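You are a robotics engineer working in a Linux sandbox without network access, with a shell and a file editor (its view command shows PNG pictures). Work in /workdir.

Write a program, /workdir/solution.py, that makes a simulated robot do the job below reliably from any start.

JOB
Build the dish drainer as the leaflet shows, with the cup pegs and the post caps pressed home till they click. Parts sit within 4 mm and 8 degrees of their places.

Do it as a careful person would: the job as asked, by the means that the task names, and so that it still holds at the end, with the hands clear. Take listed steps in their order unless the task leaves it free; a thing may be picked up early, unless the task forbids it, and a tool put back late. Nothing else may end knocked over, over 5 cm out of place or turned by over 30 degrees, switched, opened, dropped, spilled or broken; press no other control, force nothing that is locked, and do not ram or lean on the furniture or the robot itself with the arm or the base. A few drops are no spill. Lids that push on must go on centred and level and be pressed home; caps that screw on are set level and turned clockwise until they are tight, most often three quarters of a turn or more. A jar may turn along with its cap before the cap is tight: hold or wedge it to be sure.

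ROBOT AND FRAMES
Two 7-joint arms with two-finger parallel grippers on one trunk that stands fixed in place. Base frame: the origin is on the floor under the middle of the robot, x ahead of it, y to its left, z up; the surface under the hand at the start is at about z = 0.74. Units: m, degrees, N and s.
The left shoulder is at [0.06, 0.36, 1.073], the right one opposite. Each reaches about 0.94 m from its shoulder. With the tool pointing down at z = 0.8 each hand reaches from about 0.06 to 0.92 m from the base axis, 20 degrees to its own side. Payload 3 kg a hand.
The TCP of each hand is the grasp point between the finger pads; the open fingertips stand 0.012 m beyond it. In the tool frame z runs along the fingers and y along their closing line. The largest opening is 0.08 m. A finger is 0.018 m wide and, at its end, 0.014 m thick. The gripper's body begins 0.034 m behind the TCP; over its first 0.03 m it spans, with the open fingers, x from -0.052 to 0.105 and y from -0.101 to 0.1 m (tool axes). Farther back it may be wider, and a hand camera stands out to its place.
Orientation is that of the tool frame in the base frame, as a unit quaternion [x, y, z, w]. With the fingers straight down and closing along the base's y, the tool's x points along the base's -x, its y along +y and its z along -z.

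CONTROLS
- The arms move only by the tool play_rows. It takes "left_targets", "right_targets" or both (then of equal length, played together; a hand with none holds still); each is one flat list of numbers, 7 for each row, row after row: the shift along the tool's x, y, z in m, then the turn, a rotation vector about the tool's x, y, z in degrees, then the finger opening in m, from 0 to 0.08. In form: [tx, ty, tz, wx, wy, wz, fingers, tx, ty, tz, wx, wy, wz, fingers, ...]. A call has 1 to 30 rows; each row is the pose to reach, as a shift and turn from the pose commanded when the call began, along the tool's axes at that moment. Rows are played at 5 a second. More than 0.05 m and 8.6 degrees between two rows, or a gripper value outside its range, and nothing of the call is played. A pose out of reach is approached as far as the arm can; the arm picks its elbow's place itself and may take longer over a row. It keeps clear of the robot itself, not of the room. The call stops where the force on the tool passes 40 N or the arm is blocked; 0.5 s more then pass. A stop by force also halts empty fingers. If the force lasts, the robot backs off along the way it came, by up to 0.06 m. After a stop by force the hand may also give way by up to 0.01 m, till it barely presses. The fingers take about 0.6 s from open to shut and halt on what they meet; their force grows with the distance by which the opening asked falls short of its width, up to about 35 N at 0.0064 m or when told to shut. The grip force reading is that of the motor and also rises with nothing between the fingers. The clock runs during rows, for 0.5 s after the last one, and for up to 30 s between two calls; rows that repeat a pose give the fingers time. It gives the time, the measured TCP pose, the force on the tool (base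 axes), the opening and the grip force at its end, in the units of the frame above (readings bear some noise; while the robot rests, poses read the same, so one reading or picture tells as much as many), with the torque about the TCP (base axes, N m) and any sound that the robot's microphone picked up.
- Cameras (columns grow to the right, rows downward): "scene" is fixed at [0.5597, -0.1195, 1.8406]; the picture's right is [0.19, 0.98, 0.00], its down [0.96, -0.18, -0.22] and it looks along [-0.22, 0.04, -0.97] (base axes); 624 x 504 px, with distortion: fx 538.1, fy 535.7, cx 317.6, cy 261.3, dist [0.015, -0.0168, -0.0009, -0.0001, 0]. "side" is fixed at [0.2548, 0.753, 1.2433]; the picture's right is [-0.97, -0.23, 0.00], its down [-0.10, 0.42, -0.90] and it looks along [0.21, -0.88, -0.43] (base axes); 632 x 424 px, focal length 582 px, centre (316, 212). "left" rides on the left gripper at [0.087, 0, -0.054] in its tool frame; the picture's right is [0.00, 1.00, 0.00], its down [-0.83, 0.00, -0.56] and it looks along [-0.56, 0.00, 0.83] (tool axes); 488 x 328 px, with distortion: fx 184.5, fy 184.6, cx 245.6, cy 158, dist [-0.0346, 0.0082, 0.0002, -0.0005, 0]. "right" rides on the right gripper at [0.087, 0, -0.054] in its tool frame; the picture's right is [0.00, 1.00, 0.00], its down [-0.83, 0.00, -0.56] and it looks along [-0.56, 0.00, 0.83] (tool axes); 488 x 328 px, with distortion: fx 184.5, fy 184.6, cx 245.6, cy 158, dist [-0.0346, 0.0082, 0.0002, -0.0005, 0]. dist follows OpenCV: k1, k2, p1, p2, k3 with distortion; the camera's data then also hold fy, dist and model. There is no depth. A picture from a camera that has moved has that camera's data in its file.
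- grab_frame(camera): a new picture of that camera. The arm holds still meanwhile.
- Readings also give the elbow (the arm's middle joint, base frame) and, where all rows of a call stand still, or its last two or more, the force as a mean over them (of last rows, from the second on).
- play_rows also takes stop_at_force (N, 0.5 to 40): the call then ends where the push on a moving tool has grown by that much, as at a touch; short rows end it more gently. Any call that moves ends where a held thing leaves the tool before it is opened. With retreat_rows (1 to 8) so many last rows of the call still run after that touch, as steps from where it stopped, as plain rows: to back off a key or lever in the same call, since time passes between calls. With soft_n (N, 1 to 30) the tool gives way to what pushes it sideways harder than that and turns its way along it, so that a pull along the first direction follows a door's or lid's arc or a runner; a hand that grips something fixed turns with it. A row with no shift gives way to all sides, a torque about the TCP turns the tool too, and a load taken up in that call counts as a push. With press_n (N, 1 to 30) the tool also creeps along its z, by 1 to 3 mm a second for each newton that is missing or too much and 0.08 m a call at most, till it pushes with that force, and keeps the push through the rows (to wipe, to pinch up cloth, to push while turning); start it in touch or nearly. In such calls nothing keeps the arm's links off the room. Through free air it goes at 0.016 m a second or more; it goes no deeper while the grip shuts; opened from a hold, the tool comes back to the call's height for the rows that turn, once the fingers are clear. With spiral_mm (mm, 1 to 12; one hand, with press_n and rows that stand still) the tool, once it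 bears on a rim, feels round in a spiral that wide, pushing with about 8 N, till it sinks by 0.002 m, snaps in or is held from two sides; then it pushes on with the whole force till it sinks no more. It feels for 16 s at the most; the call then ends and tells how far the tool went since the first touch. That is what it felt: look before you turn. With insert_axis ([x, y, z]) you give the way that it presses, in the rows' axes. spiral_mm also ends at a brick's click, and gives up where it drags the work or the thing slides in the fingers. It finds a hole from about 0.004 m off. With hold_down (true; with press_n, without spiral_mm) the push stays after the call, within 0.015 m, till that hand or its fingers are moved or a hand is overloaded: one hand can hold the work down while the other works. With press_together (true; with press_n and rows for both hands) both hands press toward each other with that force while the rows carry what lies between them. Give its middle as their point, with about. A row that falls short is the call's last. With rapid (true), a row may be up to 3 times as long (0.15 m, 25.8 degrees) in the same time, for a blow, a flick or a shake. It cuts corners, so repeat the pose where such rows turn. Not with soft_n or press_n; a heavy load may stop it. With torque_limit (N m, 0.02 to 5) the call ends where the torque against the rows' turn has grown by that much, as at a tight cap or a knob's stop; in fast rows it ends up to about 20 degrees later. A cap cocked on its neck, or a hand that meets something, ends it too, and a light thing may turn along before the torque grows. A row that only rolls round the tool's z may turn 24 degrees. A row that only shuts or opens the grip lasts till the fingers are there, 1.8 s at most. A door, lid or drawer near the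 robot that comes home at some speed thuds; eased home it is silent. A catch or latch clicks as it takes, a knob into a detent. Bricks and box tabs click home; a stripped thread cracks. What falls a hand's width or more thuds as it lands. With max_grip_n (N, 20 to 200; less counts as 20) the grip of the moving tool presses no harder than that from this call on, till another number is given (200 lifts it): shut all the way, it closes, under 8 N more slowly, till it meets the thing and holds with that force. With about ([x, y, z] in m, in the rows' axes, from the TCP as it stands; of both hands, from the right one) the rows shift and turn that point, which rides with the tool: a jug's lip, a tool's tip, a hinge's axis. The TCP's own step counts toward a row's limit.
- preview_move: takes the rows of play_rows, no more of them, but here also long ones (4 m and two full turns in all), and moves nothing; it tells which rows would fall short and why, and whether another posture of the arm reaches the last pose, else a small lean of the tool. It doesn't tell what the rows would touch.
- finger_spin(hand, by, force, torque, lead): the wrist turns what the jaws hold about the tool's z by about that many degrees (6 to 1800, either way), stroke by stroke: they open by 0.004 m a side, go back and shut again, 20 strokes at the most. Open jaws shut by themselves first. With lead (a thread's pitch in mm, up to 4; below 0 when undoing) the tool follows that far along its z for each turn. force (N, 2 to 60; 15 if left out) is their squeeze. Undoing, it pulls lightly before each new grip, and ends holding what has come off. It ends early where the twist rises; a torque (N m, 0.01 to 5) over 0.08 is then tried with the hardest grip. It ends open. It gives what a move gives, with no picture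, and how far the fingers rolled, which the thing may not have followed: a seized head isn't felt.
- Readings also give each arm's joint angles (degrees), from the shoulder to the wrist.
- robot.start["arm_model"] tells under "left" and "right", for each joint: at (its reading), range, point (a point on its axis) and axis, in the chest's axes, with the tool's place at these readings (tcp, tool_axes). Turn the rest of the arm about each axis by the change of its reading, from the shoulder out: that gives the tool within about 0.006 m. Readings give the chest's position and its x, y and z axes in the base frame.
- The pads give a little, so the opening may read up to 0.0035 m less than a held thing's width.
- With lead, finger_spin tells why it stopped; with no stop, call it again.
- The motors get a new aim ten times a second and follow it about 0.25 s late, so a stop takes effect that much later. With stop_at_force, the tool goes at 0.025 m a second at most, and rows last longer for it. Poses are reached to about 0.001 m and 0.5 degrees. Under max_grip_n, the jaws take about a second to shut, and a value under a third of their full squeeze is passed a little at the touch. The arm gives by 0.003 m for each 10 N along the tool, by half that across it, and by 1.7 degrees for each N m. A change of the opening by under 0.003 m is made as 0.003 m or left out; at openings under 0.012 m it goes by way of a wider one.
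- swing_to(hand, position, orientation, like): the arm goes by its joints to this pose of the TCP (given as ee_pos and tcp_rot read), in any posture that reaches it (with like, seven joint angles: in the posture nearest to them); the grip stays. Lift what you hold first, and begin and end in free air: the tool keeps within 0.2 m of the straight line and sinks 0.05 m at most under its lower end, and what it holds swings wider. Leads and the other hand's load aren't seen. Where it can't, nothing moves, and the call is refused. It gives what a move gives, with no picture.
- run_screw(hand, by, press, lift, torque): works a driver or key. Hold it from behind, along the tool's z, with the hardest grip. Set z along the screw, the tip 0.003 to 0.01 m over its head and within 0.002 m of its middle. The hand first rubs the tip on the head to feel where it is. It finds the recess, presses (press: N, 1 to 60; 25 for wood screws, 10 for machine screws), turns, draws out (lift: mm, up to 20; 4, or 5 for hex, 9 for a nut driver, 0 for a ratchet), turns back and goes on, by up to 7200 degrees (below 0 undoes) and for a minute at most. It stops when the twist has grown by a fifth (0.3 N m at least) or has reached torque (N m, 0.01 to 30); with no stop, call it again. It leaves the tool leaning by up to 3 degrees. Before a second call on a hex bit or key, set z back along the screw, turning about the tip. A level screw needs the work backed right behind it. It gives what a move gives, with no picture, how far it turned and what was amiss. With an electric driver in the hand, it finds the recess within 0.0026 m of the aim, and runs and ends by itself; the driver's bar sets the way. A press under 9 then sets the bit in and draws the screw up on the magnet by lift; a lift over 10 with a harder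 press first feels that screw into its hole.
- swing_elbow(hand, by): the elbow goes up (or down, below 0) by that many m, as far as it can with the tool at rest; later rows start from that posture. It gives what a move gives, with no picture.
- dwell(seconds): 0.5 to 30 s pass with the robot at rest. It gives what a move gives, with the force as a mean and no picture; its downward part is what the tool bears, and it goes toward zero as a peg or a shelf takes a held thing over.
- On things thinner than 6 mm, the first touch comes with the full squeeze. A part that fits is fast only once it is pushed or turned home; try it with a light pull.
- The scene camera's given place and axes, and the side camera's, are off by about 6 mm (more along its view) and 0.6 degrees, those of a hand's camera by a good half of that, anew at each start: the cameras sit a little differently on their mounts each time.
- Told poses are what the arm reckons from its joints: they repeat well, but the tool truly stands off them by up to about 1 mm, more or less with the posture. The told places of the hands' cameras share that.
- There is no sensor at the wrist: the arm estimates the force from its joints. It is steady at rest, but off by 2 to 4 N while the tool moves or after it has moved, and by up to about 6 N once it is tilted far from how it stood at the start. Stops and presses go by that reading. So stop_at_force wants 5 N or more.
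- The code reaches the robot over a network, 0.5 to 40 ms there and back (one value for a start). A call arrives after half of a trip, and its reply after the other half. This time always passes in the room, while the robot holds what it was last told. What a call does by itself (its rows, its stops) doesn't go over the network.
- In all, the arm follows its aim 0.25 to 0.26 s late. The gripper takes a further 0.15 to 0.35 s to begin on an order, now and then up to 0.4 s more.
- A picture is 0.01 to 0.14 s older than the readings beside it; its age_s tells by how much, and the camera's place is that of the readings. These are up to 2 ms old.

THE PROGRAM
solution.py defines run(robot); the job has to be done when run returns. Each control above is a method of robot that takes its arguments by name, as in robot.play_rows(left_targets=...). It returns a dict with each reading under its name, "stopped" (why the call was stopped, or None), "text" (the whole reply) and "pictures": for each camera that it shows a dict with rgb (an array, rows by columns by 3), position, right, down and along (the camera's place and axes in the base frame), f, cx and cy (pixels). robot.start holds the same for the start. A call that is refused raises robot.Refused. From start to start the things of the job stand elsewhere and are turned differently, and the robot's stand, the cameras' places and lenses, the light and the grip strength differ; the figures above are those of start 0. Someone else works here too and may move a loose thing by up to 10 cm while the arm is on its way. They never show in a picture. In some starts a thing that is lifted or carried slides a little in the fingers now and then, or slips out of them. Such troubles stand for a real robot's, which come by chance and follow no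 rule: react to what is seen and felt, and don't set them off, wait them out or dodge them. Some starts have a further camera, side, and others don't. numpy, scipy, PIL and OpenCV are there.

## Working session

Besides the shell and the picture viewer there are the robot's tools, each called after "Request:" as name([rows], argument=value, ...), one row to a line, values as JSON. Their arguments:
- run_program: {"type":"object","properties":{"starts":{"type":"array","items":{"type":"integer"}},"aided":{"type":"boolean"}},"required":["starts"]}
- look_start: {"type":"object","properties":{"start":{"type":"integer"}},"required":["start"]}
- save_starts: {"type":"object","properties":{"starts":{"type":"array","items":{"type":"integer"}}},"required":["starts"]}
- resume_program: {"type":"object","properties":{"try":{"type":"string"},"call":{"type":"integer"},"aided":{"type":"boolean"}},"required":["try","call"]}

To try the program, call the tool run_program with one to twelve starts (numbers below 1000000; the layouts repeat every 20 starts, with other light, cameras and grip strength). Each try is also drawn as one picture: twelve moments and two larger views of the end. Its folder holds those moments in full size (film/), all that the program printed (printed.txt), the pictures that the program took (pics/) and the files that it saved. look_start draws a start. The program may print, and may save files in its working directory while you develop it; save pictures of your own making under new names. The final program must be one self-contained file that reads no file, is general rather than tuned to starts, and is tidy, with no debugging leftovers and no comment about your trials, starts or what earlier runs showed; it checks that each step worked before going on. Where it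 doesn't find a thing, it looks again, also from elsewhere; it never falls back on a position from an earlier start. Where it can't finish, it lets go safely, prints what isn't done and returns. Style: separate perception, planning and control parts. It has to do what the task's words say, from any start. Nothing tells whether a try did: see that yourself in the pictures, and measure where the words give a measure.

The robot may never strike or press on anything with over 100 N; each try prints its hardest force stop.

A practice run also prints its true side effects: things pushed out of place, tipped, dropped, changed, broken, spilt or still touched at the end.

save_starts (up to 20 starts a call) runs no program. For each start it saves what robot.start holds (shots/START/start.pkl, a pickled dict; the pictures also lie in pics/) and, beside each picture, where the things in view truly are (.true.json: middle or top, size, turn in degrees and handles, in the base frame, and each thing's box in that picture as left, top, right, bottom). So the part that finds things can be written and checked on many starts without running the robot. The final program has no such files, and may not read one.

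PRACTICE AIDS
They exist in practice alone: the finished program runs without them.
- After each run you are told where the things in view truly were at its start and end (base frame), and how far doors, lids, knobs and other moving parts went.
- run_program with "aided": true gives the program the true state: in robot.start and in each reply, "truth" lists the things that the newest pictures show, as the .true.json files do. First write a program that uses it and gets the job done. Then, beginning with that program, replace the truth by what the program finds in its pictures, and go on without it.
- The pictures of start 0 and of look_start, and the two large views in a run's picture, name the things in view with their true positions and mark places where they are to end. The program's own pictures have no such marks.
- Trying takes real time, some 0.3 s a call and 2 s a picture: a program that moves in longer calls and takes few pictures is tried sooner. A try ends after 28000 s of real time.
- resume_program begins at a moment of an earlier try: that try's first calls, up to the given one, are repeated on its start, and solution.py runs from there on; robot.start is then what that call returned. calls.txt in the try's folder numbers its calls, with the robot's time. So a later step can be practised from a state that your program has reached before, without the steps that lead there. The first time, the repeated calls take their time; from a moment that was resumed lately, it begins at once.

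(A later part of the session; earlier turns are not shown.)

```bash
cd /workdir; cat dev/p2_perception.py
```

```text
# ---------------------------------------------------------------------------
# Perception
# ---------------------------------------------------------------------------

Fit = namedtuple("Fit", "pose support count")

# How far a thing may be off a guess: its shift in m and its turn in degrees.
FLAT = np.array([0.02, 0.02, 1e-5, 1e-3, 1e-3, 10.0])
ROUND = np.array([0.02, 0.02, 1e-5, 1e-3, 1e-3, 1e-3])
LOOSE = np.array([0.02, 0.02, 0.006, 0.7, 0.7, 5.0])
SEATED = np.array([0.001, 0.001, 0.0005, 2.0, 2.0, 1.0])
GAMMA = 2.2
TABLE_AREA = (0.14, 0.96, -0.82, 0.58)
CELL = 0.01


class View:
    """A picture with its camera; opening is that of the fingers which stand in it, if any."""

    def __init__(self, picture, mount=np.eye(4), opening=None):
        axes = np.column_stack([picture["right"], picture["down"], picture["along"]])
        self.told = np.eye(4)
        self.told[:3, :3] = Rotation.from_matrix(axes).as_matrix()
        self.told[:3, 3] = picture["position"]
        self.rgb = picture["rgb"].astype(np.float32)
        self.light = (self.rgb / 255) ** GAMMA
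        self.size = np.array(self.rgb.shape[1::-1])
        self.focal = np.array([picture["f"], picture.get("fy", picture["f"])])
        self.centre = np.array([picture["cx"], picture["cy"]])
        self.distortion = picture.get("dist", np.zeros(5))
        self.opening = opening
        self.remount(mount)

    def remount(self, mount):
        self.frame = self.told @ mount
        self.eye = self.frame[:3, 3]
        self.free = np.zeros(self.rgb.shape[:2], np.uint8)
        self.free[4:-4, 4:-4] = 1
        if self.opening is not None:
            palm = np.array([[-0.02, -0.1, -0.04], [0.019, 0.1, -0.034]])
            for box in [*finger_boxes(self.opening), palm]:
                self.paint(self.free, carry(self.tool, list(itertools.product(*box.T))), 0)

    @property
    def tool(self):
        return self.told @ inverse(CAMERA)

    def project(self, points, frame=None):
        frame = self.frame if frame is None else frame
        local = (points - frame[:3, 3]) @ frame[:3, :3]
        flat = np.clip(local[..., :2] / np.maximum(local[..., 2:], 1e-4), -3, 3)
        x, y = flat[..., 0], flat[..., 1]
        k1, k2, p1, p2, k3 = self.distortion
        r2 = np.minimum(x * x + y * y, 4)
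        gain = 1 + r2 * (k1 + r2 * (k2 + r2 * k3))
        bent = np.stack([x * gain + 2 * p1 * x * y + p2 * (r2 + 2 * x * x),
                         y * gain + p1 * (r2 + 2 * y * y) + 2 * p2 * x * y], -1)
        return bent * self.focal + self.centre

    def depth(self, points):
        return (points - self.eye) @ self.frame[:3, 2]

    def merit(self, points):
        """How well it shows the ground at these points: pixels to a mm, less for a slanting look."""
        rays = self.eye - points
        distance = np.linalg.norm(rays, axis=-1)
        return self.focal[0] * MM / distance * (rays[..., 2] / distance) ** 3

    def paint(self, image, solid, value):
        """Fill the outline of a convex solid, with a small margin."""
        solid = solid[self.depth(solid) > 0.005]
        if len(solid):
            hull = cv2.convexHull(np.round(self.project(solid)).astype(np.int32))
            cv2.fillConvexPoly(image, hull, value)
            cv2.polylines(image, [hull], True, value, 3)

    def cover(self, solids):
        """For each pixel, the depth of the nearest of these solids."""
        nearest = np.where(self.free, np.inf, -np.inf).astype(np.float32)
        for solid in solids:
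            layer = np.full(nearest.shape, np.inf, np.float32)
            self.paint(layer, solid, float(self.depth(solid).min()))
            np.minimum(nearest, layer, out=nearest)
        return nearest

    def sees(self, points, cover):
        pixels = np.clip(np.round(self.project(points)), 0, self.size - 1).astype(int)
        depth = self.depth(points)
        return (depth > 0.02) & (cover[pixels[:, 1], pixels[:, 0]] > depth - 0.01)

    def sample(self, pixels, image=None):
        image = self.rgb if image is None else image
        return cv2.remap(image, pixels.astype(np.float32), None, cv2.INTER_CUBIC)

    def visible_edges(self, shape, place, cover):
        """The model's edge points in view, with their pixels and inward normals in the picture."""
        edges = shape.edges(carry(inverse(place), self.eye))
        edges = chosen(edges, self.sees(carry(place, edges.points), cover))
        pixels = self.project(carry(place, edges.points))
        along = self.project(carry(place, edges.points + edges.along * 1e-4)) - pixels
        inward = self.project(carry(place, edges.points + edges.inward * 1e-4)) - pixels
        normals = unit(along[:, ::-1] * [1, -1])
        return edges, pixels, normals * np.where((normals * inward).sum(1, keepdims=True) < 0, -1, 1)


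def contrast(inner, outer, cue):
    """How strongly the colours on the two sides speak for an edge of this kind."""
    step = inner - outer
    signed = np.einsum("n...c,nc->n...", step, CUES[cue])
    unsigned = np.sqrt((step ** 2).mean(-1))
    is_any = (cue == ANY).reshape(-1, *[1] * (signed.ndim - 1))
    return np.where(is_any, unsigned, signed)


def trace(view, pixels, normals, cue, reach):
    """Along each normal: the offset of the best edge in pixels, and whether it is a clear one."""
    steps = np.arange(-reach - 1, reach + 1.01, 0.25)
    light = view.sample(pixels[:, None] + steps[:, None] * normals[:, None], view.light)
    level = np.maximum(light.mean((1, 2)), 1e-4)
    response = contrast(light[:, 6:], light[:, :-6], cue) / (GAMMA * level[:, None])
    steps = steps[3:-3]
    peaks = np.zeros(response.shape, bool)
    peaks[:, 1:-1] = (response[:, 1:-1] >= response[:, :-2]) & (response[:, 1:-1] > response[:, 2:])
    ranked = np.where(peaks, response * np.exp(-0.5 * (steps / reach) ** 2), -np.inf)
    best, rows = np.clip(ranked.argmax(1), 1, len(steps) - 2), np.arange(len(pixels))
    before, peak, after = (response[rows, best + k] for k in (-1, 0, 1))
    offsets = steps[best] + 0.125 * (before - after) / np.minimum(before - 2 * peak + after, -1e-9)
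    clear = peaks[rows, best] & (peak > 0.03 + 0.01 / level ** (1 / GAMMA))
    return np.where(clear, offsets, 0.0), clear


def adjust(residuals, values, spread):
    """One robust Gauss-Newton step on pixel residuals, with a prior that draws the values to zero."""
    now = residuals(values)
    slopes = np.stack([residuals(values + step) - now for step in np.diag(spread) * 1e-3], 1) * 1e3
    change = np.zeros(len(values))
    for scale in (2.0, 1.0, 0.5, 0.4, 0.4):
        weights = 4 / (1 + ((now + slopes @ change) / scale) ** 2)
        normal = slopes.T @ (slopes * weights[:, None]) + np.eye(len(values))
        change = -np.linalg.solve(normal, slopes.T @ (weights * now) + values / spread)
    return values + change * spread


def match(view, shape, place, cover, reach):
    """Model points, their normals, the edge pixels found for them, and the count of points tried."""
    edges, pixels, normals = view.visible_edges(shape, place, cover)
    if not len(pixels):
        return edges.points, normals, pixels, 0
    offsets, clear = trace(view, pixels, normals, edges.cue, reach)
    found = pixels + offsets[:, None] * normals
    return edges.points[clear], normals[clear], found[clear], len(pixels)


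def freed(shape):
    """The spread for a standing thing whose height is measured too."""
    return (FLAT if shape.symmetry else ROUND) + (0, 0, 0.0015, 0, 0, 0)


def about(height, change):
    return pose(z=height) @ change @ pose(z=-height)


def nudges(turns=(0,), heights=(0,)):
    return [pose(z=height, yaw=turn) for turn in turns for height in heights]


def leanings(shape):
    """The ways in which a part may lean in its holes."""
    return [pose(roll=lean) for lean in ((0, -2.5, 2.5, -5, 5) if shape is HOOP else (0,))]


def scan(view, shape, guesses, cover, radius):
    """The guess, and its level shift, that puts the most contrast on the model's edges."""
    step = np.clip(0.7 * np.linalg.norm(guesses[0][:3, 3] - view.eye) / view.focal[0], 0.0006, 0.002)
    line = np.unique(spaced(-radius, radius, step))
    shifts = np.array([(x, y, 0) for x in line for y in line if np.hypot(x, y) <= radius])
    best_score, best = -np.inf, guesses[0]
    for place in guesses:
        edges, _, normals = view.visible_edges(shape, place, cover)
        if len(normals) < 8:
            continue
        keep = slice(None, None, 1 + len(normals) // 200)
        edges, normals = chosen(edges, keep), normals[keep, None]
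        pixels = view.project(carry(place, edges.points)[:, None] + shifts)
        inner, outer = view.sample(pixels + 0.8 * normals), view.sample(pixels - 0.8 * normals)
        strength = contrast(inner, outer, edges.cue) / (20 + (inner + outer).mean(-1) / 2)
        scores = np.tanh(3 * strength).mean(0)
        if scores.max() > best_score:
            best_score, best = scores.max(), shifted(place, *shifts[scores.argmax()])
    return best


def fit(views, shape, guess, spread=None, solids=(), radius=0.0, variants=None, pivot=0.0):
    """Refine a pose on the pictures' edges. Support is the share of visible edge that agrees.

    The search takes in level shifts up to the radius and the given variants of the guess.
    The thing turns about the point that lies at the pivot's height.
    """
    if not views:
        return Fit(guess, 0.0, 0)
    if spread is None:
        spread = FLAT if shape.symmetry else ROUND
    solids = [solid for solid in solids if solid[:, 2].max() > guess[2, 3] + 0.02]
    covers = [view.cover(solids) for view in views]
    if radius or variants:
        guess = scan(views[0], shape, [guess @ variant for variant in variants or nudges()], covers[0], radius)

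    def place(trial):
        return guess @ about(pivot, twist(trial))

    def residuals(trial):
        return np.concatenate([((view.project(carry(place(trial), points)) - found) * normals).sum(1)
                               for view, (points, normals, found, _) in zip(views, matches)])

    values = np.zeros(6)
    for reach in (2.5, 1.5, 1.25, 1.25):
        matches = [match(view, shape, place(values), cover, reach) for view, cover in zip(views, covers)]
        values = adjust(residuals, values, spread)
    tried = sum(entry[3] for entry in matches)
    return Fit(place(values), (np.abs(residuals(values)) < 0.8).sum() / max(tried, 1), tried)


def fit_held(view, shape, held, least=-0.003, most=0.0):
    """A held part's pose in the tool frame, if it has swung between the pads or slid down this far."""
    handling = HANDLING[shape]
    swings = spaced(-handling.swing, handling.swing, 1.2) if handling.swing else [0]
    slides = spaced(least, most, 0.0015) if most else [0]
    variants = [about(handling.height, pose(z=-slide, roll=swing)) for slide in slides for swing in swings]
    spread = np.array([1e-4, 3e-4, 0.002 if most else 1e-4, handling.swing / 4 + 0.01, 0.01, 0.01])
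    found = fit([view], shape, view.tool @ held, spread, variants=variants, pivot=handling.height)
    return found._replace(pose=inverse(view.tool) @ found.pose)


def table_grid(step, z):
    x0, x1, y0, y1 = TABLE_AREA
    return np.stack(np.broadcast_arrays(np.arange(x0, x1, step)[:, None], np.arange(y0, y1, step), z), -1)


def spot(views, shape, most):
    """Rough poses of a thing on the table: its mark, sought in a map drawn from the pictures."""
    step = 0.004 if shape.symmetry else 0.002
    grid = table_grid(step, TABLE + shape.mark.points[0, 2])
    cue = shape.mark.cue[0]
    slopes, weights = 0, 1e-5
    for view in views:
        pixels = view.project(grid)
        valid = cv2.erode(view.sample(pixels, view.free), np.ones((3, 3))) * (view.depth(grid) > 0.02)
        weight = valid * view.merit(grid) ** 2
        colours = cv2.GaussianBlur(view.sample(pixels), (0, 0), 0.6)
        slope = np.stack(np.gradient(colours @ CUES[cue]))
        slopes = slopes + slope * weight / (np.linalg.norm(slope, axis=0) + 2 + 0.04 * colours.mean(-1))
        weights = weights + weight
    slopes = (slopes / weights).astype(np.float32)
    signs = np.where(shape.mark.cue == cue, 1, -1)[:, None]
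    half = int(np.linalg.norm(shape.mark.points[:, :2], axis=1).max() / step) + 2
    best, best_turn = np.full(grid.shape[:2], -np.inf), np.zeros(grid.shape[:2])
    for turn in range(-90, 90, 2) if shape.symmetry else [0]:
        cells = np.round(carry(pose(yaw=turn), shape.mark.points)[:, :2] / step).astype(int) + half
        kernel = np.zeros((2 * half + 1, 2 * half + 1, 2), np.float32)
        np.add.at(kernel, tuple(cells.T), (carry(pose(yaw=turn), shape.mark.inward) * signs)[:, :2] / len(cells))
        score = sum(cv2.filter2D(slopes[k], -1, kernel[..., k], borderType=cv2.BORDER_CONSTANT) for k in (0, 1))
        best_turn[score > best] = turn
        np.maximum(best, score, out=best)
    rows, columns = np.nonzero((best > 0.15) & (best >= cv2.dilate(best, np.ones((9, 9)))))
    order = np.argsort(-best[rows, columns])[:most]
    return [pose(*grid[i, j, :2], TABLE, best_turn[i, j]) for i, j in zip(rows[order], columns[order])]


def upright(frame):
    return pose(*frame[:3, 3], heading(frame))


def find_base(view, support=0.55):
    guesses = [guess @ pose(yaw=turn) for guess in spot([view], BASE, 2) for turn in (0, 180)]
    variants = nudges((-1.5, 0, 1.5), (-0.008, 0, 0.008))
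    fits = [fit([view], BASE, guess, LOOSE, (), 0.012, variants) for guess in guesses]
    best = max(fits, key=lambda found: found.support * found.count, default=None)
    return best.pose if best and best.support > support else None


def calibrate(views, base):
    """The camera's true seat on its hand and the base's pose, from several views; None if they disagree."""
    spread = np.r_[[0.004] * 3, [0.5] * 3, 0.02, 0.02, 0.003, 1e-3, 1e-3, 10, [0.0003] * 3 * len(views)]
    values = np.zeros(len(spread))
    for radius, variants in ((0.014, nudges((-1, 0, 1), spaced(-0.012, 0.012, 0.006))), (0.004, nudges())):
        place = base @ twist(values[6:12])
        singles = [fit([view], BASE, place, LOOSE, (), radius, variants) for view in views]
        bar = max(0.4, 0.75 * max(single.support for single in singles))
        matches = [(view, *match(view, BASE, single.pose, view.cover(()), 1.25)[:3])
                   for view, single in zip(views, singles) if single.support > bar]
        if len(matches) < 3:
            return None

        def residuals(trial):
            mount, place = twist(trial[:6]), base @ twist(trial[6:12])
            return np.concatenate([
                ((view.project(carry(place, points) + slack, view.told @ mount) - found) * normals).sum(1)
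                for (view, points, normals, found), slack in zip(matches, trial[12:].reshape(-1, 3))])

        for _ in range(4):
            values = adjust(residuals, values, spread)
        for view in views:
            view.remount(twist(values[:6]))
    if np.abs(values[12:]).max() > 0.0015:
        return None
    return twist(values[:6]), base @ twist(values[6:12])


def wood_mask(view, base):
    """Which pixels show the table's wood: its hue is learnt round the base, and grey on the base."""
    logs = np.log(cv2.GaussianBlur(view.rgb, (0, 0), 1.0) + 6)
    hue = logs[..., 0] - logs[..., 2]
    cover, learnt = view.cover(()), []
    for ring in (square_edge(270, 420, 0, ANY), square_edge(140, 300, 8, ANY)):
        points = carry(base, ring.points)
        points = points[view.sees(points, cover)]
        if len(points) < 20:
            return None
        learnt.append(view.sample(view.project(points)[None], hue))
    wood, grey = np.percentile(learnt[0], 70), np.median(learnt[1])
    return cv2.medianBlur((hue > grey + 0.6 * (wood - grey)).astype(np.uint8), 3) * view.free


def map_table(views, base):
    """The table's outline, and how high something may stand on each cell of its grid.

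    Space is empty wherever some camera sees wood through it.
    """
    masks = [(view, mask) for view in views if (mask := wood_mask(view, base)) is not None]
    heights = np.zeros(table_grid(CELL, 0).shape[:2])
    standing = np.ones(heights.shape, bool)
    for height in np.arange(0, 0.3, CELL):
        grid = table_grid(CELL, TABLE + height)
        empty = np.any([(view.sample(view.project(grid), mask) > 0) & (view.depth(grid) > 0.02)
                        for view, mask in masks], 0)
        if height == 0:
            _, labels, sizes, _ = cv2.connectedComponentsWithStats(empty.astype(np.uint8), connectivity=4)
            top = labels == 1 + sizes[1:, cv2.CC_STAT_AREA].argmax()
            hull = cv2.convexHull(np.argwhere(top)[:, ::-1].astype(np.int32))
            inside = cv2.fillConvexPoly(np.zeros(heights.shape, np.uint8), hull, 1)
            standing &= cv2.erode(inside, np.ones((5, 5))) > 0
        standing &= ~empty
        heights[standing] = height + CELL
    return inside > 0, heights
```

```bash
cd /workdir; cat dev/p3_world.py dev/p4_plan.py
```

```text
def best_views(views, place, count=2):
    """The views that show a place most sharply."""
    point = place[None, :3, 3]
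    views = [view for view in views if view.sees(point, view.cover(()))[0]]
    return sorted(views, key=lambda view: -view.merit(point[0]))[:count]


class Thing:
    def __init__(self, shape, place):
        self.shape, self.pose = shape, place

    @property
    def tops(self):
        return carry(self.pose, self.shape.tops)

    def overlaps(self, others):
        """Whether it shares ground with any of the others."""
        if any(other.shape is self.shape and apart(self.pose, other.pose) < 0.02 for other in others):
            return True
        ground = cKDTree(np.concatenate([other.tops[:, :2] for other in others]))
        return (ground.query(self.tops[::3, :2])[0] < 0.005).mean() > 0.3


class World:
    """What is known of the table: the base, the racks, the loose parts, the built ones (with their
    poses on the base), and the highest that other things, the clutter, may stand."""

    def __init__(self, base):
        self.base, self.racks, self.loose = base, [], []
        self.built = {}
        self.table, self.clutter = None, np.zeros((0, 3))

    def slot(self, shape, index):
        """Where a part is to go; rails and caps follow the pins of the posts as these were measured."""
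        place = ON_BASE[shape][index]
        posts = {RAIL: (index, index + 2), CAP: (index,)}.get(shape, ())
        if posts and all((POST, post) in self.built for post in posts):
            pins = np.array([carry(self.built[POST, post], [0, 0, POST.height]) for post in posts])
            x, y, _ = pins[-1] - pins[0]
            place = pose(*pins.mean(0)[:2], place[2, 3], -np.degrees(np.arctan2(x, y)))
        return self.base @ place

    def open_slots(self, shape):
        return [index for index in range(len(ON_BASE[shape])) if (shape, index) not in self.built]

    def parts(self, shape):
        return [part for part in self.loose if part.shape is shape]

    def things(self, *left_out):
        fitted = [Thing(shape, self.base @ place) for (shape, _), place in self.built.items()]
        loose = [part for part in self.loose if part not in left_out]
        return [Thing(BASE, self.base)] + self.racks + fitted + loose

    def solids(self, *left_out):
        return [carry(thing.pose, solid) for thing in self.things(*left_out) for solid in thing.shape.solids]

    def tops(self, *left_out):
        return np.concatenate([thing.tops for thing in self.things(*left_out)])

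    def at_step(self, shape):
        """The world as it will be when the parts of this shape are due."""
        later, done = copy.copy(self), ORDER[:ORDER.index(shape)]
        later.loose = [part for part in self.loose if part.shape not in done]
        later.built = {(kind, index): place for kind in done for index, place in enumerate(ON_BASE[kind])}
        return later

    def on_table(self, points):
        cells = np.round((points[:, :2] - TABLE_AREA[::2]) / CELL).astype(int)
        cells = np.clip(cells, 0, np.array(self.table.shape) - 1)
        return self.table[cells[:, 0], cells[:, 1]]

    def candidates(self, views, shape):
        """Fits for a thing that stands on the table, the best first."""
        known, solids, fits = self.things(), self.solids(), []
        variants = nudges((-1.5, 0, 1.5)) if shape.symmetry else nudges()
        for guess in spot(views, shape, 20 if shape.symmetry else 60):
            near = best_views(views, shifted(guess, z=shape.height))
            if near and not Thing(shape, guess).overlaps(known):
                fits.append(fit(near, shape, guess, None, solids, 0.006, variants))
        return sorted((found for found in fits if found.count > 30), key=lambda found: -found.support)

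    def find_racks(self, views):
        """Find each rack together with the parts that stand in it."""
        plates = [found.pose @ pose(yaw=turn) for found in self.candidates(views, RACK)[:6] for turn in (0, 180)]
        for kinds in ((HOOP,), (PEG, POST)):
            rack = stocked_rack(*kinds)
            fits = [fit(best_views(views, plate, 3), rack, plate, radius=0.005) for plate in plates]
            best = max(fits, key=lambda found: found.support, default=None)
            note('rack', best, [round(float(f.support), 2) for f in fits])  # DEBUG
            if best and best.support > 0.66 and not self.parts(kinds[0]):
                self.racks.append(Thing(RACK, best.pose))
                self.loose += [Thing(kind, best.pose @ place) for kind in kinds for place in IN_RACK[kind]]

    def find_parts(self, views, shape):
        """Find the parts of this shape that are still missed."""
        for found in self.candidates(views, shape):
            part = Thing(shape, found.pose)
            if len(self.parts(shape)) < len(self.open_slots(shape)) and found.support > 0.65:
                if not part.overlaps(self.things()) and self.on_table(part.pose[None, :3, 3])[0]:
                    note(shape.name, found)  # DEBUG
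                    self.loose.append(part)

    def missing(self):
        return [shape for shape in ORDER if len(self.parts(shape)) < len(self.open_slots(shape))]

    def survey(self, views):
        self.table, heights = map_table(views, self.base)
        if len(self.racks) < 2:
            self.find_racks(views)
        for shape in self.missing():
            if shape.mark:
                self.find_parts(views, shape)
        grid = table_grid(CELL, TABLE + heights)
        known = cKDTree(self.tops(*self.parts(CAP))[:, :2]).query(grid[..., :2])[0] < 0.03
        self.clutter = grid[~known & (heights > 0.035)]


# ---------------------------------------------------------------------------
# Planning
# ---------------------------------------------------------------------------

SIDES = {"left": 1, "right": -1}
LEANS = (0, 10, -10, 20, -20, 30, -30)
EASY, HARD = 3.0, 5.0

# A way for the hand to stand on a part: its turn about the part's axis, and the fingers' opening.
Stand = namedtuple("Stand", "cost turn opening")
Plan = namedtuple("Plan", "cost side part grip take put")
NO_STAND = Stand(np.inf, 0, 0)


def shoulder(side):
    return np.array([0.06, 0.36 * SIDES[side], 1.073])


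def bearing(side, tool):
    x, y, _ = tool[:3, 3] - shoulder(side)
    return np.degrees(np.arctan2(y, x))


def tool_angles(side, tool):
    """The tool's yaw, counted within the wrist's range, and its pitch and roll."""
    yaw, pitch, roll = Rotation.from_matrix((tool @ DOWN)[:3, :3]).as_euler("ZYX", degrees=True)
    middle = bearing(side, tool) - 45 * SIDES[side]
    return np.array([middle + wrap(yaw - middle), pitch, roll])


def wrist(side, tool):
    """The middle of the wrist, which lies behind the hand and toward the shoulder."""
    behind = carry(tool, [0, 0, -0.21])
    toward = shoulder(side) - behind
    return behind + 0.088 * unit(toward - tool[:3, 2] * (toward @ tool[:3, 2]))


def stretch(side, tool):
    return np.linalg.norm(wrist(side, tool) - shoulder(side))


def strain(side, tool):
    """How awkward a pose is for the arm; infinite if it is out of reach."""
    yaw, towards = tool_angles(side, tool)[0], bearing(side, tool)
    near, far = stretch(side, tool), stretch(side, shifted(tool, z=0.12))
    if abs(yaw - towards + 45 * SIDES[side]) > 150 or near < 0.205 or max(near, far) > 0.71:
        return np.inf
    return abs(yaw - towards / 3) / 90 + max(0.24 - near, far - 0.66, 0) * 50


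def within_reach(side, tool):
    """The pose, drawn toward the shoulder or away from it as far as the arm needs."""
    out = pose(yaw=bearing(side, tool))[:3, 0] * 0.01
    while stretch(side, tool) > 0.69:
        tool = shifted(tool, *-out)
    while stretch(side, tool) < 0.23:
        tool = shifted(tool, *out)
    return tool


def viewpoint(side, x, y, height, yaw=0, pitch=0):
    """The tool's pose that puts its camera at this height over a place on the table."""
    tool = pose(x, y, TABLE + height, yaw, pitch) @ DOWN @ pose(*-CAMERA[:3, 3])
    return within_reach(side, tool)


def grip_on(shape, lean):
    """The tool's pose on a part; a leaning hand grips higher, to keep its fingertips off the ground."""
    handling = HANDLING[shape]
    height = handling.height + 0.009 * abs(np.sin(np.radians(lean)))
    return pose(z=height, yaw=handling.yaw, pitch=lean) @ DOWN


def gripping(place, grip):
    """The tool's pose for this grip on a part that may lean a little: the hand does not lean with it."""
    tool = upright(place) @ grip
    tool[:3, 3] = carry(place, grip[:3, 3])
    return tool


def settled(held, grip):
    """A part's pose in the tool frame once the pads have centred it and squared it up."""
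    off = difference(np.eye(4), inverse(held @ grip))
    return inverse(grip @ pose(off[0], 0, off[2], pitch=off[4]))


def gap(boxes, tool, tops):
    """The least room between these boxes of the hand and the points, on its way straight down."""
    offsets = carry(inverse(tool), tops)[:, None] - boxes.mean(1)
    halves = (boxes[:, 1] - boxes[:, 0]) / 2
    down = -tool[2, :3]
    level = np.cross([0, 1, 0], down)
    ahead = np.abs(offsets @ level) - halves @ np.abs(level)
    aside = np.abs(offsets[..., 1]) - halves[:, 1]
    below = (offsets * np.sign(down) - halves)[..., ::2].max(-1)
    return np.maximum.reduce([ahead, aside, below]).min(initial=1.0)


def hand_room(side, tool, tops):
    lowest = (carry(tool, HAND.mean(1))[:, 2] - (HAND[:, 1] - HAND[:, 0]) / 2 @ np.abs(tool[2, :3])).min()
    tops = tops[tops[:, 2] > lowest - 0.015]
    to_wrist = wrist(side, tool) - tops
    to_wrist[:, 2] = np.maximum(to_wrist[:, 2], 0)
    return min(lowest - TABLE, gap(HAND, tool, tops), np.linalg.norm(to_wrist, axis=1).min(initial=1.0) - 0.075)


def crowding(side, tool, width, tops, clutter):
    """The cost of coming straight down to a pose, and the best opening for it.

    The clutter's heights are only upper bounds, so the hand may cut into them, at a price.
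    """
    room = hand_room(side, tool, tops)
    if room < 0.003:
        return np.inf, 0
    room = min(room, hand_room(side, tool, clutter) - CELL / 2)
    if room < -0.02:
        return np.inf, 0
    tops = np.r_[tops, clutter]
    tops = tops[np.linalg.norm(tops[:, :2] - tool[:2, 3], axis=1) < width / 2 + 0.05]
    choices = []
    for slack, cost in ((0.007, 0), (0.005, 0.3), (0.0035, 0.7), (0.0025, 1.4)):
        free = gap(finger_boxes(width + 2 * slack), tool, tops)
        choices.append((cost + max(0.005 - free, 0) * 500 if free > 0.001 else np.inf, width + 2 * slack))
    cost, opening = min(choices)
    return cost + max(0.015 - room, 0) * 200, opening


def best_stand(side, shape, place, grip, tops, clutter, barred=()):
    tops, clutter = (points[np.linalg.norm(points[:, :2] - place[:2, 3], axis=1) < 0.26] for points in (tops, clutter))
    tools = {turn: place @ pose(yaw=turn) @ grip for turn in range(0, 360, shape.symmetry or (5 if shape is CAP else 15))}
    best = NO_STAND
    for cost, turn in sorted((strain(side, tool), turn) for turn, tool in tools.items()):
        if cost >= best.cost:
            break
        if any(side == other and np.abs(tools[turn] - tool).max() < 0.02 for other, tool in barred):
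            continue
        more, opening = crowding(side, tools[turn], HANDLING[shape].width, tops, clutter)
        best = min(best, Stand(cost + more, turn, opening))
    return best


def plan_move(world, parts, target, barred=()):
    """The best part, arm and grasp for bringing one of these parts to the target; None if none does."""
    shape, best = parts[0].shape, None
    around = {part: world.tops(part) for part in parts}
    there = world.tops(*parts) if len(parts) == 1 else world.tops()
    clutter = world.clutter if target[2, 3] < TABLE + 0.005 else world.clutter[:0]
    for lean in LEANS:
        grip, cost = grip_on(shape, lean), abs(lean) / 10
        for side in SIDES:
            if best and best.cost <= cost:
                return best
            put = best_stand(side, shape, target, grip, there, clutter, barred)
            for part in parts if put.cost < np.inf else ():
                take = best_stand(side, shape, upright(part.pose), grip, around[part], world.clutter, barred)
                if cost + put.cost + take.cost < (best.cost if best else np.inf):
                    best = Plan(cost + put.cost + take.cost, side, part, grip, take, put)
    return best


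def cost_to_take(world, part, place, leans=LEANS):
    """How hard it would be to pick the part up, if it stood at this place."""
    tops, best = world.tops(part), np.inf
    for lean in leans:
        for side in SIDES if best > abs(lean) / 10 else ():
            stand = best_stand(side, part.shape, place, grip_on(part.shape, lean), tops, world.clutter)
            best = min(best, stand.cost + abs(lean) / 10)
    return best


def free_places(world, part, radius):
    """Poses on the bare table where the part has room, the nearest first."""
    ground = cKDTree(np.r_[world.tops(part), world.clutter][:, :2])
    outline = part.shape.tops[:: 1 + len(part.shape.tops) // 80]
    here = at_height(upright(part.pose), TABLE)
    turns = (0, wrap(heading(world.base) - heading(here), 180)) if part.shape is RAIL else (0,)
    steps = (0.005, 0.02) if part.shape is RAIL else (0.02, 0.02)
    shifts = itertools.product(*(spaced(-radius, radius, step) for step in steps))
    for x, y in sorted(shifts, key=lambda shift: np.hypot(*shift)):
        for turn in turns:
            place = shifted(here, x, y) @ pose(yaw=turn)
            points = carry(place, outline)
            if world.on_table(points).all() and ground.query(points[:, :2])[0].min() > 0.012:
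                yield place


def plan_setting_aside(world, part, suits, radius):
    """The nearest free place that suits, and the move there."""
    if cost_to_take(world, part, upright(part.pose)) < np.inf:
        for place in itertools.islice(filter(suits, free_places(world, part, radius)), 30):
            plan = plan_move(world, [part], place)
            if plan:
                return plan, place
    return None


def plan_clearing(world):
    """The next move for a loose part that the growing drainer would put out of the hands' reach."""
    for part in world.parts(RAIL) + world.parts(CAP):
        later = world.at_step(part.shape)
        if part.shape is RAIL:
            later.loose = [other for other in later.loose if other.shape is not RAIL]
        cost = cost_to_take(later, part, upright(part.pose))
        if cost > HARD and cost > cost_to_take(world, part, upright(part.pose)) + 1:
            move = plan_making_room(world, part)
            if move:
                return move
    return None


def plan_making_room(world, part):
    """Set the part aside, or else first a part that takes up the room for it."""
    def handy(scene, item, radius):
        later = scene.at_step(item.shape)
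        return plan_setting_aside(scene, item, lambda place: cost_to_take(later, item, place, (0,)) < EASY, radius)

    move = handy(world, part, 0.1)
    for other in world.parts(RAIL) + world.parts(CAP):
        if move is None and other is not part and cKDTree(part.tops).query(other.tops)[0].min() < 0.08:
            scene = copy.copy(world)
            scene.loose = [item for item in world.loose if item is not other]
            wish = handy(scene, part, 0.1)
            if wish:
                scene.loose = world.loose + [Thing(part.shape, wish[1])]
                move = handy(scene, other, 0.2)
    return move or handy(world, part, 0.3)


def plan_relay(world, part, target):
    """A move to a place from which one arm can bring the part to the target."""
    def suits(place):
        scene, moved = copy.copy(world), Thing(part.shape, place)
        scene.loose = [moved if item is part else item for item in world.loose]
        return cost_to_take(scene, moved, place, (0,)) < EASY and plan_move(scene, [moved], target) is not None

    return plan_setting_aside(world, part, suits, 0.3)


def cruising_height(world, start, end, hang, breadth):
    """The TCP's height at which the hand, and what hangs under it, clears all on a straight way."""
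    tops = np.r_[world.tops(), world.clutter]
    way = end[:2, 3] - start[:2, 3]
    offsets = tops[:, :2] - start[:2, 3]
    share = np.clip(offsets @ way / max(way @ way, 1e-9), 0, 1)
    under = np.linalg.norm(offsets - share[:, None] * way, axis=1) < breadth
    return tops[under, 2].max(initial=TABLE) + hang + 0.035
```

```bash
cd /workdir; cat dev/p5_control.py dev/p6_job.py dev/p7_debug.py
```

```text
# ---------------------------------------------------------------------------
# Control
# ---------------------------------------------------------------------------

class Trouble(Exception):
    """A step did not work."""


class Lost(Trouble):
    """A part is not where it was thought to be."""


class Dropped(Trouble):
    """A part has left the fingers."""


class Arm:
    """One arm. Its poses are those that its camera's data give, which are the most exact."""

    def __init__(self, robot, side):
        self.robot, self.side = robot, side
        self.mount, self.bias, self.clicks, self.loaded = np.eye(4), np.zeros(3), 0, False
        self.read(robot.start)
        self.aim, self.opening = self.tool, min(self.width, 0.08)

    def read(self, reply):
        self.tool = np.eye(4)
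        self.tool[:3, :3] = Rotation.from_quat(reply[f"{self.side}_tcp_rot"]).as_matrix()
        self.tool[:3, 3] = reply[f"{self.side}_ee_pos"] + self.bias
        self.width = reply[f"{self.side}_gripper_width"]
        self.force = np.array(reply[f"{self.side}_contact_force"])  # DEBUG
        self.stopped = reply.get("stopped")
        heard = [line for line in reply.get("text", "").splitlines() if line.startswith("heard")]
        self.clicks += any("snap" in line or "click" in line for line in heard)
        if heard or self.stopped: note('   !', self.side, heard, (self.stopped or '').split(';')[0].replace('the force on the tool changed by as much as was asked', 'F'), self.tool, self.force)  # DEBUG

    def check_load(self):
        if self.loaded and (self.width < 0.004 or "left the tool" in (self.stopped or "")):
            self.loaded = False
            raise Dropped("a part slipped out of the fingers")

    def look(self):
        reply = self.robot.grab_frame(camera=self.side)
        self.width = reply[f"{self.side}_gripper_width"]
        view = View(reply["pictures"][self.side], self.mount, self.width)
        self.bias = self.bias + view.tool[:3, 3] - self.tool[:3, 3]
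        self.aim = self.tool = view.tool
        keep(reply, self.side, self)  # DEBUG
        self.check_load()
        return view

    def rows(self, poses):
        rows = [np.r_[difference(self.aim, goal), self.opening] for goal in poses]
        return {f"{self.side}_targets": np.concatenate(rows).tolist()}

    def play(self, poses, **options):
        """Play these poses; False if the call was stopped."""
        self.read(self.robot.play_rows(**self.rows(poses), **options))
        self.aim = self.tool if self.stopped else poses[-1]
        self.check_load()
        return not self.stopped

    def way(self, start, end, step=0.045, turn=8.0):
        """Poses along a straight line, turning the way that the wrist's range allows."""
        first, last = (np.r_[tool[:3, 3], tool_angles(self.side, tool)] for tool in (start, end))
        change = last - first
        count = int(max(np.linalg.norm(change[:3]) / step, np.linalg.norm(change[3:]) / turn)) + 1
        return [pose(*(first + change * k / count)) @ DOWN for k in range(1, count + 1)]

    def move(self, *goals, step=0.045, **options):
        """Go through the goals in free air; False if the arm was stopped or fell short."""
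        ends = (self.aim,) + goals
        poses = [goal for start, end in zip(ends, goals) for goal in self.way(start, end, step)]
        poses.append(goals[-1])
        for first in range(0, len(poses), 20):
            if not self.play(poses[first:first + 20], **options):
                return False
            error = difference(self.aim, self.tool)
            if np.linalg.norm(error[:3]) > 0.006 or np.linalg.norm(error[3:]) > 2:
                note('   short', self.side, self.aim, error * [1e3, 1e3, 1e3, 1, 1, 1])  # DEBUG
                self.aim = self.tool
        return np.linalg.norm(self.tool[:3, 3] - goals[-1][:3, 3]) < 0.006

    def creep(self, goal):
        """Go slowly to the goal, among things; False if the hand touched one."""
        return self.move(goal, step=0.008, stop_at_force=8)

    def lift(self, height, step=0.045):
        self.move(shifted(self.aim, z=height), step=step)

    def push(self, z, force):
        """Go slowly down to this height, or until the tool bears with this force."""
        poses = self.way(self.aim, at_height(self.aim, z), 0.0025)
        for first in range(0, len(poses), 25):
            if not self.play(poses[first:first + 25], stop_at_force=force):
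                break
        note('   push', round(z, 4), self.tool, self.force)  # DEBUG
        if not self.stopped:
            self.play([at_height(self.aim, self.tool[2, 3])] * 2)

    def feel_round(self):
        """Search in a spiral for the hole that the held part has missed."""
        down = (self.aim[:3, :3].T @ [0, 0, -1]).tolist()
        self.play([self.aim] * 10, press_n=10, spiral_mm=4, insert_axis=down)
        self.aim = self.tool

    def grip(self):
        self.opening = 0.0
        self.play([self.aim] * 3)

    def release(self, opening):
        self.opening, self.loaded = min(opening, 0.08), False
        self.play([self.aim] * 3)


# ---------------------------------------------------------------------------
# The job
# ---------------------------------------------------------------------------

class Job:
    def __init__(self, robot):
        self.robot, self.world = robot, None
        self.arms = {side: Arm(robot, side) for side in SIDES}
        self.barred = []

    # -- getting about

    def parking(self, arm):
        return pose(0.38, 0.68 * SIDES[arm.side], 1.08) @ DOWN

    def park(self, arm):
        if apart(arm.tool, self.parking(arm)) > 0.02:
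            self.travel(arm, self.parking(arm))

    def travel(self, arm, goal, load=None):
        """Up, across and down to the goal, with a part of this shape in the hand."""
        height = max(arm.aim[2, 3], goal[2, 3])
        if self.world and self.world.table is not None:
            hang = HANDLING[load].height if load else 0.005
            height = max(height, cruising_height(self.world, arm.aim, goal, hang, 0.2 if load is RAIL else 0.13))
        return arm.move(at_height(arm.aim, height), at_height(goal, height), goal)

    def take_over(self, side):
        """The arm of this side, with the other one out of its way."""
        for arm in self.arms.values():
            if arm.side != side:
                self.park(arm)
        return self.arms[side]

    def view_from(self, arm, *place):
        self.travel(arm, viewpoint(arm.side, *place))
        return arm.look()

    def scene_view(self):
        for arm in self.arms.values():
            self.park(arm)
        reply = self.robot.grab_frame(camera="scene")
        keep(reply, "scene", None)  # DEBUG
        return View(reply["pictures"]["scene"])

    # -- finding things

    def locate_base(self, scene):
        """The base's rough pose, from the scene camera or else from the hands."""
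        base = find_base(scene)
        for side, y in (("right", -0.15), ("left", 0.05), ("right", -0.4), ("left", 0.3)):
            if base is None:
                base = find_base(self.view_from(self.take_over(side), 0.48, y, 0.41, 0, 20))
        if base is None:
            raise Trouble("the drainer's base was not found")
        return at_height(upright(base), TABLE)

    def calibrate(self, arm, base):
        """Find the camera's seat from views of the base; gives these views and the base's pose."""
        sign = SIDES[arm.side]
        for shift in (0, 0.02, -0.02):
            x, y = base[0, 3], base[1, 3] + shift
            views = [self.view_from(arm, x - 0.05, y + 0.03 * sign, 0.40, 0, 25)]
            found = find_base(views[0])
            if found is not None:
                base = at_height(upright(found), TABLE)
            x, y = base[0, 3], base[1, 3] + shift
            views += [self.view_from(arm, x + dx, y + dy * sign, height, yaw * sign) for dx, dy, height, yaw in
                      ((-0.045, -0.07, 0.23, 55), (-0.06, 0.03, 0.17, 0), (-0.07, -0.03, 0.23, 0), (0, 0.09, 0.23, -90))]
            result = calibrate(views, base)
            if result:
                arm.mount = result[0]
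                note('calibrated', arm.side, difference(np.eye(4), result[0]), result[1])  # DEBUG
                return views, result[1]
        raise Trouble(f"the {arm.side} hand's camera could not be calibrated")

    def side_views(self, arm, base, places):
        x, y = base[:2, 3]
        return [self.view_from(arm, x + dx, y + dy * SIDES[arm.side], 0.41, 0, pitch) for dx, dy, pitch in places]

    def survey(self):
        for arm in self.arms.values():
            arm.opening = 0.0
            arm.move(at_height(arm.aim, 1.08))
        scene = self.scene_view()
        base, views = self.locate_base(scene), []
        for side in SIDES:
            arm = self.take_over(side)
            close, base = self.calibrate(arm, base)
            views += close + self.side_views(arm, base, ((-0.04, 0.30, 25), (0.06, 0.47, 5)))
        seen = find_base(scene)
        if seen is not None and apart(seen, base) < 0.03:
            scene.remount(inverse(scene.told) @ base @ inverse(upright(seen)) @ scene.told)
            views.append(scene)
        self.world = World(base)
        self.world.survey(views)
        for places in (((-0.12, 0.18, 25), (0.1, 0.28, 15)), ((-0.1, 0.5, 25), (0.02, 0.1, 10))):
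            if self.world.missing():
                for side in SIDES:
                    views += self.side_views(self.take_over(side), base, places)
                self.world.survey(views)
        dump('world', self.world)  # DEBUG

    def search(self, shape):
        """Look for all loose parts of this shape anew."""
        world = self.world
        world.loose = [part for part in world.loose if part.shape is not shape]
        views = []
        for places in (((-0.05, 0.0, 25), (-0.04, 0.30, 25), (0.06, 0.47, 5)),
                       ((-0.12, 0.18, 25), (0.1, 0.28, 15), (-0.1, 0.5, 25))):
            for side in SIDES:
                views += self.side_views(self.take_over(side), world.base, places)
            world.find_parts(views, shape)
            if shape not in world.missing():
                return

    def track_base(self, views, radius, carried=()):
        """Refine the base's pose on these views; False if they don't show it where it was."""
        world = self.world
        guess = at_height(world.base, TABLE + 0.0005)
        found = fit(views, BASE, guess, freed(BASE), world.solids() + list(carried), radius)
        note(' base', found)  # DEBUG
        if found.support > 0.55 and found.count > 100:
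            world.base = found.pose
        return found.support > 0.55

    def refind_base(self, arm):
        x, y = self.world.base[:2, 3]
        for dx, dy in ((-0.05, 0), (-0.1, 0.1), (-0.1, -0.1)):
            view = self.view_from(arm, x + dx, y + dy, 0.40, 0, 25)
            base = find_base(view, 0.4)
            if base is not None:
                self.world.base = upright(base)
                if self.track_base([view], 0.008):
                    return
        raise Trouble("the drainer's base is lost")

    # -- taking

    def measure(self, arm, plan):
        """Look at the part from two heights, and end just over it; gives its pose as the hand faces it."""
        part, shape = plan.part, plan.part.shape
        racked = shape in IN_RACK
        model, solids = shape.sunk(0.015) if racked else shape, self.world.solids(part)
        spread = freed(shape) + (0, 0, 0, 2, 1, 0) * np.array(racked)
        place = upright(part.pose) @ pose(yaw=plan.take.turn)
        top = place[2, 3] + shape.height
        over = at_height(place @ plan.grip, max(top + 0.15, TABLE + 0.21))
        views = []
        if shape is RAIL:
            self.travel(arm, within_reach(arm.side, shifted(over, *(0.11 * place[:3, :3] @ [0, 1, 0]))))
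            views.append(arm.look())
        if not self.travel(arm, over):
            self.bar(arm, place @ plan.grip)
        views.insert(0, arm.look())
        first = fit(views, model, place, spread, solids, 0.012, leanings(shape))
        note(' high', first, difference(upright(first.pose), first.pose)[3:5])  # DEBUG
        if first.support < 0.5:
            raise Lost(part)
        if not arm.creep(at_height(gripping(first.pose, plan.grip), top + 0.035)):
            self.bar(arm, place @ plan.grip)
        low = arm.look()
        second = fit([low], model, first.pose, None, solids, 0.003)
        both = fit([low] + views, model, first.pose, spread, solids)
        note(' low', second, both, difference(upright(both.pose), both.pose)[3:5])  # DEBUG
        if min(second.support, both.support) < 0.45:
            raise Lost(part)
        part.pose = both.pose @ pose(yaw=-plan.take.turn)
        return both.pose

    def bar(self, arm, tool):
        self.barred.append((arm.side, tool))
        raise Trouble("the hand did not get to its place")

    def take(self, arm, plan):
        """Grip the part and draw it clear of its place; gives its pose in the tool frame."""
        shape = plan.part.shape
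        arm.opening = plan.take.opening
        place = self.measure(arm, plan)
        goal = gripping(place, plan.grip)
        arm.move(at_height(goal, arm.aim[2, 3]))
        if not arm.move(goal, step=0.005, stop_at_force=7):
            self.bar(arm, goal)
        arm.grip()
        note(' grip', arm.width, arm.force)  # DEBUG
        if abs(arm.width + 0.001 - HANDLING[shape].width) > 0.003:
            arm.release(plan.take.opening)
            raise Lost(plan.part)
        arm.loaded = True
        view = arm.look()
        held = settled(inverse(view.tool) @ place, plan.grip)
        debug_hold(view, shape, held, 'grip')  # DEBUG
        arm.lift(0.03, step=0.015)
        return held

    def check_hold(self, arm, view, shape, held):
        """The held part's pose in the tool frame, as it is now."""
        handling = HANDLING[shape]
        debug_hold(view, shape, held, 'hold')  # DEBUG
        if shape is POST and arm.width < handling.width - 0.005:
            found = fit_held(view, shape, held, 0.015, 0.036)
        elif handling.swing or handling.slide:
            found = fit_held(view, shape, held, -0.003, handling.slide)
        else:
            return held
        note('   hold', round(arm.width, 4), difference(held @ pose(z=handling.height), found.pose @ pose(z=handling.height)) * [1e3, 1e3, 1e3, 1, 1, 1], round(found.support, 2))  # DEBUG
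        return found.pose if found.support > 0.45 else held

    # -- putting

    def line_up(self, arm, plan, gripped, index):
        """Bring the held part to just over its place; gives the tool's pose that would seat it."""
        shape, world = plan.part.shape, self.world
        entry, held, views = HANDLING[shape].entry, gripped, []

        def goal(rise):
            return shifted(world.slot(shape, index) @ pose(yaw=plan.put.turn) @ inverse(held), z=rise)

        if not self.travel(arm, at_height(goal(0), max(goal(0.08)[2, 3], TABLE + 0.23)), shape):
            self.bar(arm, goal(0))
        for radius in (0.008, 0):
            views.insert(0, arm.look())
            held = self.check_hold(arm, views[0], shape, gripped)
            carried = [carry(arm.tool @ held, solid) for solid in shape.solids]
            if shape is not RAIL and not self.track_base(views, radius, carried):
                raise Trouble("the base is not where it was")
            arm.creep(goal(entry + 0.02) if radius else at_height(goal(0), arm.aim[2, 3]))
        return goal(0)

    def seat(self, arm, plan, gripped, index, feel):
        """Try once to bring the held part home."""
        shape = plan.part.shape
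        handling, clicks = HANDLING[shape], arm.clicks
        seated = self.line_up(arm, plan, gripped, index)
        home = seated[2, 3]
        arm.push(home - 0.012, 10 if handling.margin else 20)
        if feel and arm.tool[2, 3] > home + handling.entry / 2:
            arm.feel_round()
            arm.push(home - 0.012, 10 if handling.margin else 20)
        note(' seated', round((arm.tool[2, 3] - home) * 1e3, 1), arm.clicks - clicks, (arm.tool[:2, 3] - seated[:2, 3]) * 1e3)  # DEBUG
        if handling.margin is None:
            if arm.clicks == clicks and arm.tool[2, 3] < home + handling.entry / 2:
                arm.push(home - 0.02, 33)
            return arm.clicks > clicks
        view = arm.look()
        error = difference(self.world.slot(shape, index) @ pose(yaw=plan.put.turn),
                           view.tool @ self.check_hold(arm, view, shape, gripped))
        note(' error', error * [1e3, 1e3, 1e3, 1, 1, 1])  # DEBUG
        return error[2] < handling.margin and np.linalg.norm(error[:2]) < 0.005

    def put(self, arm, plan, held, index):
        shape = plan.part.shape
        for attempt in range(4):
            if self.seat(arm, plan, held, index, attempt > 0):
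                arm.release(plan.put.opening)
                arm.lift(shape.height - HANDLING[shape].height + 0.04)
                return
            arm.lift(0.04, step=0.01)
        raise Trouble(f"a {shape.name} does not go home")

    def inspect(self, arm, shape, index):
        """Measure how the fitted part sits, against the base in the same pictures."""
        world, solids = self.world, self.world.solids()
        views = [arm.look()]
        arm.lift(0.09)
        views.append(arm.look())
        if shape is not RAIL:
            self.track_base(views, 0)
        slot = world.slot(shape, index)
        model = shape.sunk(0.019) if shape in IN_RACK else shape
        found = fit(views, model, slot, SEATED, solids, 0.002, leanings(shape), 0.01)
        error = difference(slot @ pose(z=shape.height / 2), found.pose @ pose(z=shape.height / 2))
        note(' check', found, error * [1e3, 1e3, 1e3, 1, 1, 1])  # DEBUG
        world.built[shape, index] = inverse(world.base) @ (found.pose if found.support > 0.45 else slot)

    def set_down(self, arm, plan, held, place):
        shape = plan.part.shape
        goal = place @ pose(yaw=plan.put.turn) @ inverse(held)
        self.travel(arm, shifted(goal, z=0.14), shape)
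        arm.look()
        arm.creep(shifted(goal, z=0.025))
        arm.push(goal[2, 3] - 0.004, 6)
        arm.release(plan.put.opening)
        plan.part.pose = place
        arm.lift(shape.height - HANDLING[shape].height + 0.04)

    def set_aside(self, plan, place):
        note('ASIDE', plan.part.shape.name, 0, plan.side, plan.part.pose, place, plan.take, plan.put)  # DEBUG
        arm = self.take_over(plan.side)
        self.set_down(arm, plan, self.take(arm, plan), place)

    def install(self, plan, index):
        world, shape = self.world, plan.part.shape
        note('INSTALL', shape.name, index, plan.side, round(plan.cost, 1), plan.part.pose, 'lean', round(tool_angles('left', plan.grip)[1]), plan.take, plan.put)  # DEBUG
        arm = self.take_over(plan.side)
        if shape is RAIL:
            x, y = world.base[:2, 3]
            views = [self.view_from(arm, x - 0.05, y + dy, 0.27) for dy in (-0.06, 0.06)]
            if not self.track_base(views, 0.008):
                raise Trouble("the base is not where it was")
        held = self.take(arm, plan)
        world.loose.remove(plan.part)
        try:
            self.put(arm, plan, held, index)
        except Dropped:
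            world.loose.append(plan.part)
            raise
        self.inspect(arm, shape, index)

    def step(self, shape):
        """Do the next thing toward fitting a part of this shape."""
        world = self.world
        index = world.open_slots(shape)[0]
        if not world.parts(shape) and shape.mark:
            self.search(shape)
        if not world.parts(shape):
            raise Trouble(f"no {shape.name} was found")
        move = plan_clearing(world)
        plan = plan_move(world, world.parts(shape), world.slot(shape, index), self.barred)
        if move is None and plan is None and shape not in IN_RACK:
            move = plan_relay(world, world.parts(shape)[0], world.slot(shape, index))
        if move:
            self.set_aside(*move)
        elif plan:
            self.install(plan, index)
        else:
            raise Trouble(f"no {shape.name} can be reached")

    def build(self):
        self.survey()
        setbacks = 0
        for shape in ORDER:
            while self.world.open_slots(shape):
                try:
                    self.step(shape)
                except Trouble as trouble:
                    note('TROUBLE', type(trouble).__name__, trouble if not isinstance(trouble, Lost) else '')  # DEBUG
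                    setbacks += 1
                    if setbacks > 6 or any(arm.loaded for arm in self.arms.values()):
                        raise
                    for arm in self.arms.values():
                        if arm.aim[2, 3] < 1.0:
                            arm.move(at_height(arm.aim, 1.0))
                            arm.look()  # DEBUG
                    if isinstance(trouble, Lost):
                        if trouble.args[0].shape.mark:
                            self.search(trouble.args[0].shape)
                        else:
                            self.world.loose.remove(trouble.args[0])


def run(robot):
    job = Job(robot)
    try:
        job.build()
    except Trouble as trouble:
        print("Not done:", trouble)
    for arm in job.arms.values():
        job.park(arm)


import pickle, time  # DEBUG
_LOG = []  # DEBUG
_N = [0]  # DEBUG
def _fmt(a):  # DEBUG
    if isinstance(a, Fit): return '%s|%.2f,%d' % (_fmt(a.pose), a.support, a.count)  # DEBUG
    if isinstance(a, Stand): return '[%.1f t%d o%.0f]' % (a.cost, a.turn, a.opening * 1e3)  # DEBUG
    if isinstance(a, np.ndarray) and a.shape == (4, 4): return '(%.4f %.4f %.4f %.1f)' % (*a[:3, 3], heading(a))  # DEBUG
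    if isinstance(a, np.ndarray): return '[' + ' '.join('%.3g' % round(x, 4 if np.abs(a).max() < .1 else 2) for x in a.ravel()) + ']'  # DEBUG
    if isinstance(a, list): return '[' + ' '.join(map(_fmt, a)) + ']'  # DEBUG
    return str(a)  # DEBUG
def note(*a):  # DEBUG
    line = '%03d ' % _N[0] + ' '.join(map(_fmt, a))  # DEBUG
    if globals().get('_OFFLINE'): print(line)  # DEBUG
    else: open('log.txt', 'a').write(line + '\n')  # DEBUG
def keep(reply, cam, arm):  # DEBUG
    _N[0] += 1; picture = reply['pictures'][cam]  # DEBUG
    p = {k: v for k, v in picture.items() if k != 'rgb'}; p['png'] = cv2.imencode('.png', picture['rgb'])[1]  # DEBUG
    p['truth'] = reply.get('truth'); p['time'] = reply.get('time')  # DEBUG
    if arm: p.update(w=arm.width, mount=arm.mount, side=arm.side)  # DEBUG
    pickle.dump(p, open('v%03d.pkl' % _N[0], 'wb'))  # DEBUG
def dump(name, w):  # DEBUG
    pickle.dump(dict(base=w.base, racks=[r.pose for r in w.racks], loose=[(p.shape.name, p.pose) for p in w.loose], built=[(s.name, i) for s, i in w.built], table=w.table, clutter=w.clutter), open(name + '.pkl', 'wb'))  # DEBUG
def debug_hold(view, shape, held, tag):  # DEBUG
    pickle.dump((shape.name, held, tag), open('h%03d.pkl' % _N[0], 'wb'))  # DEBUG
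```

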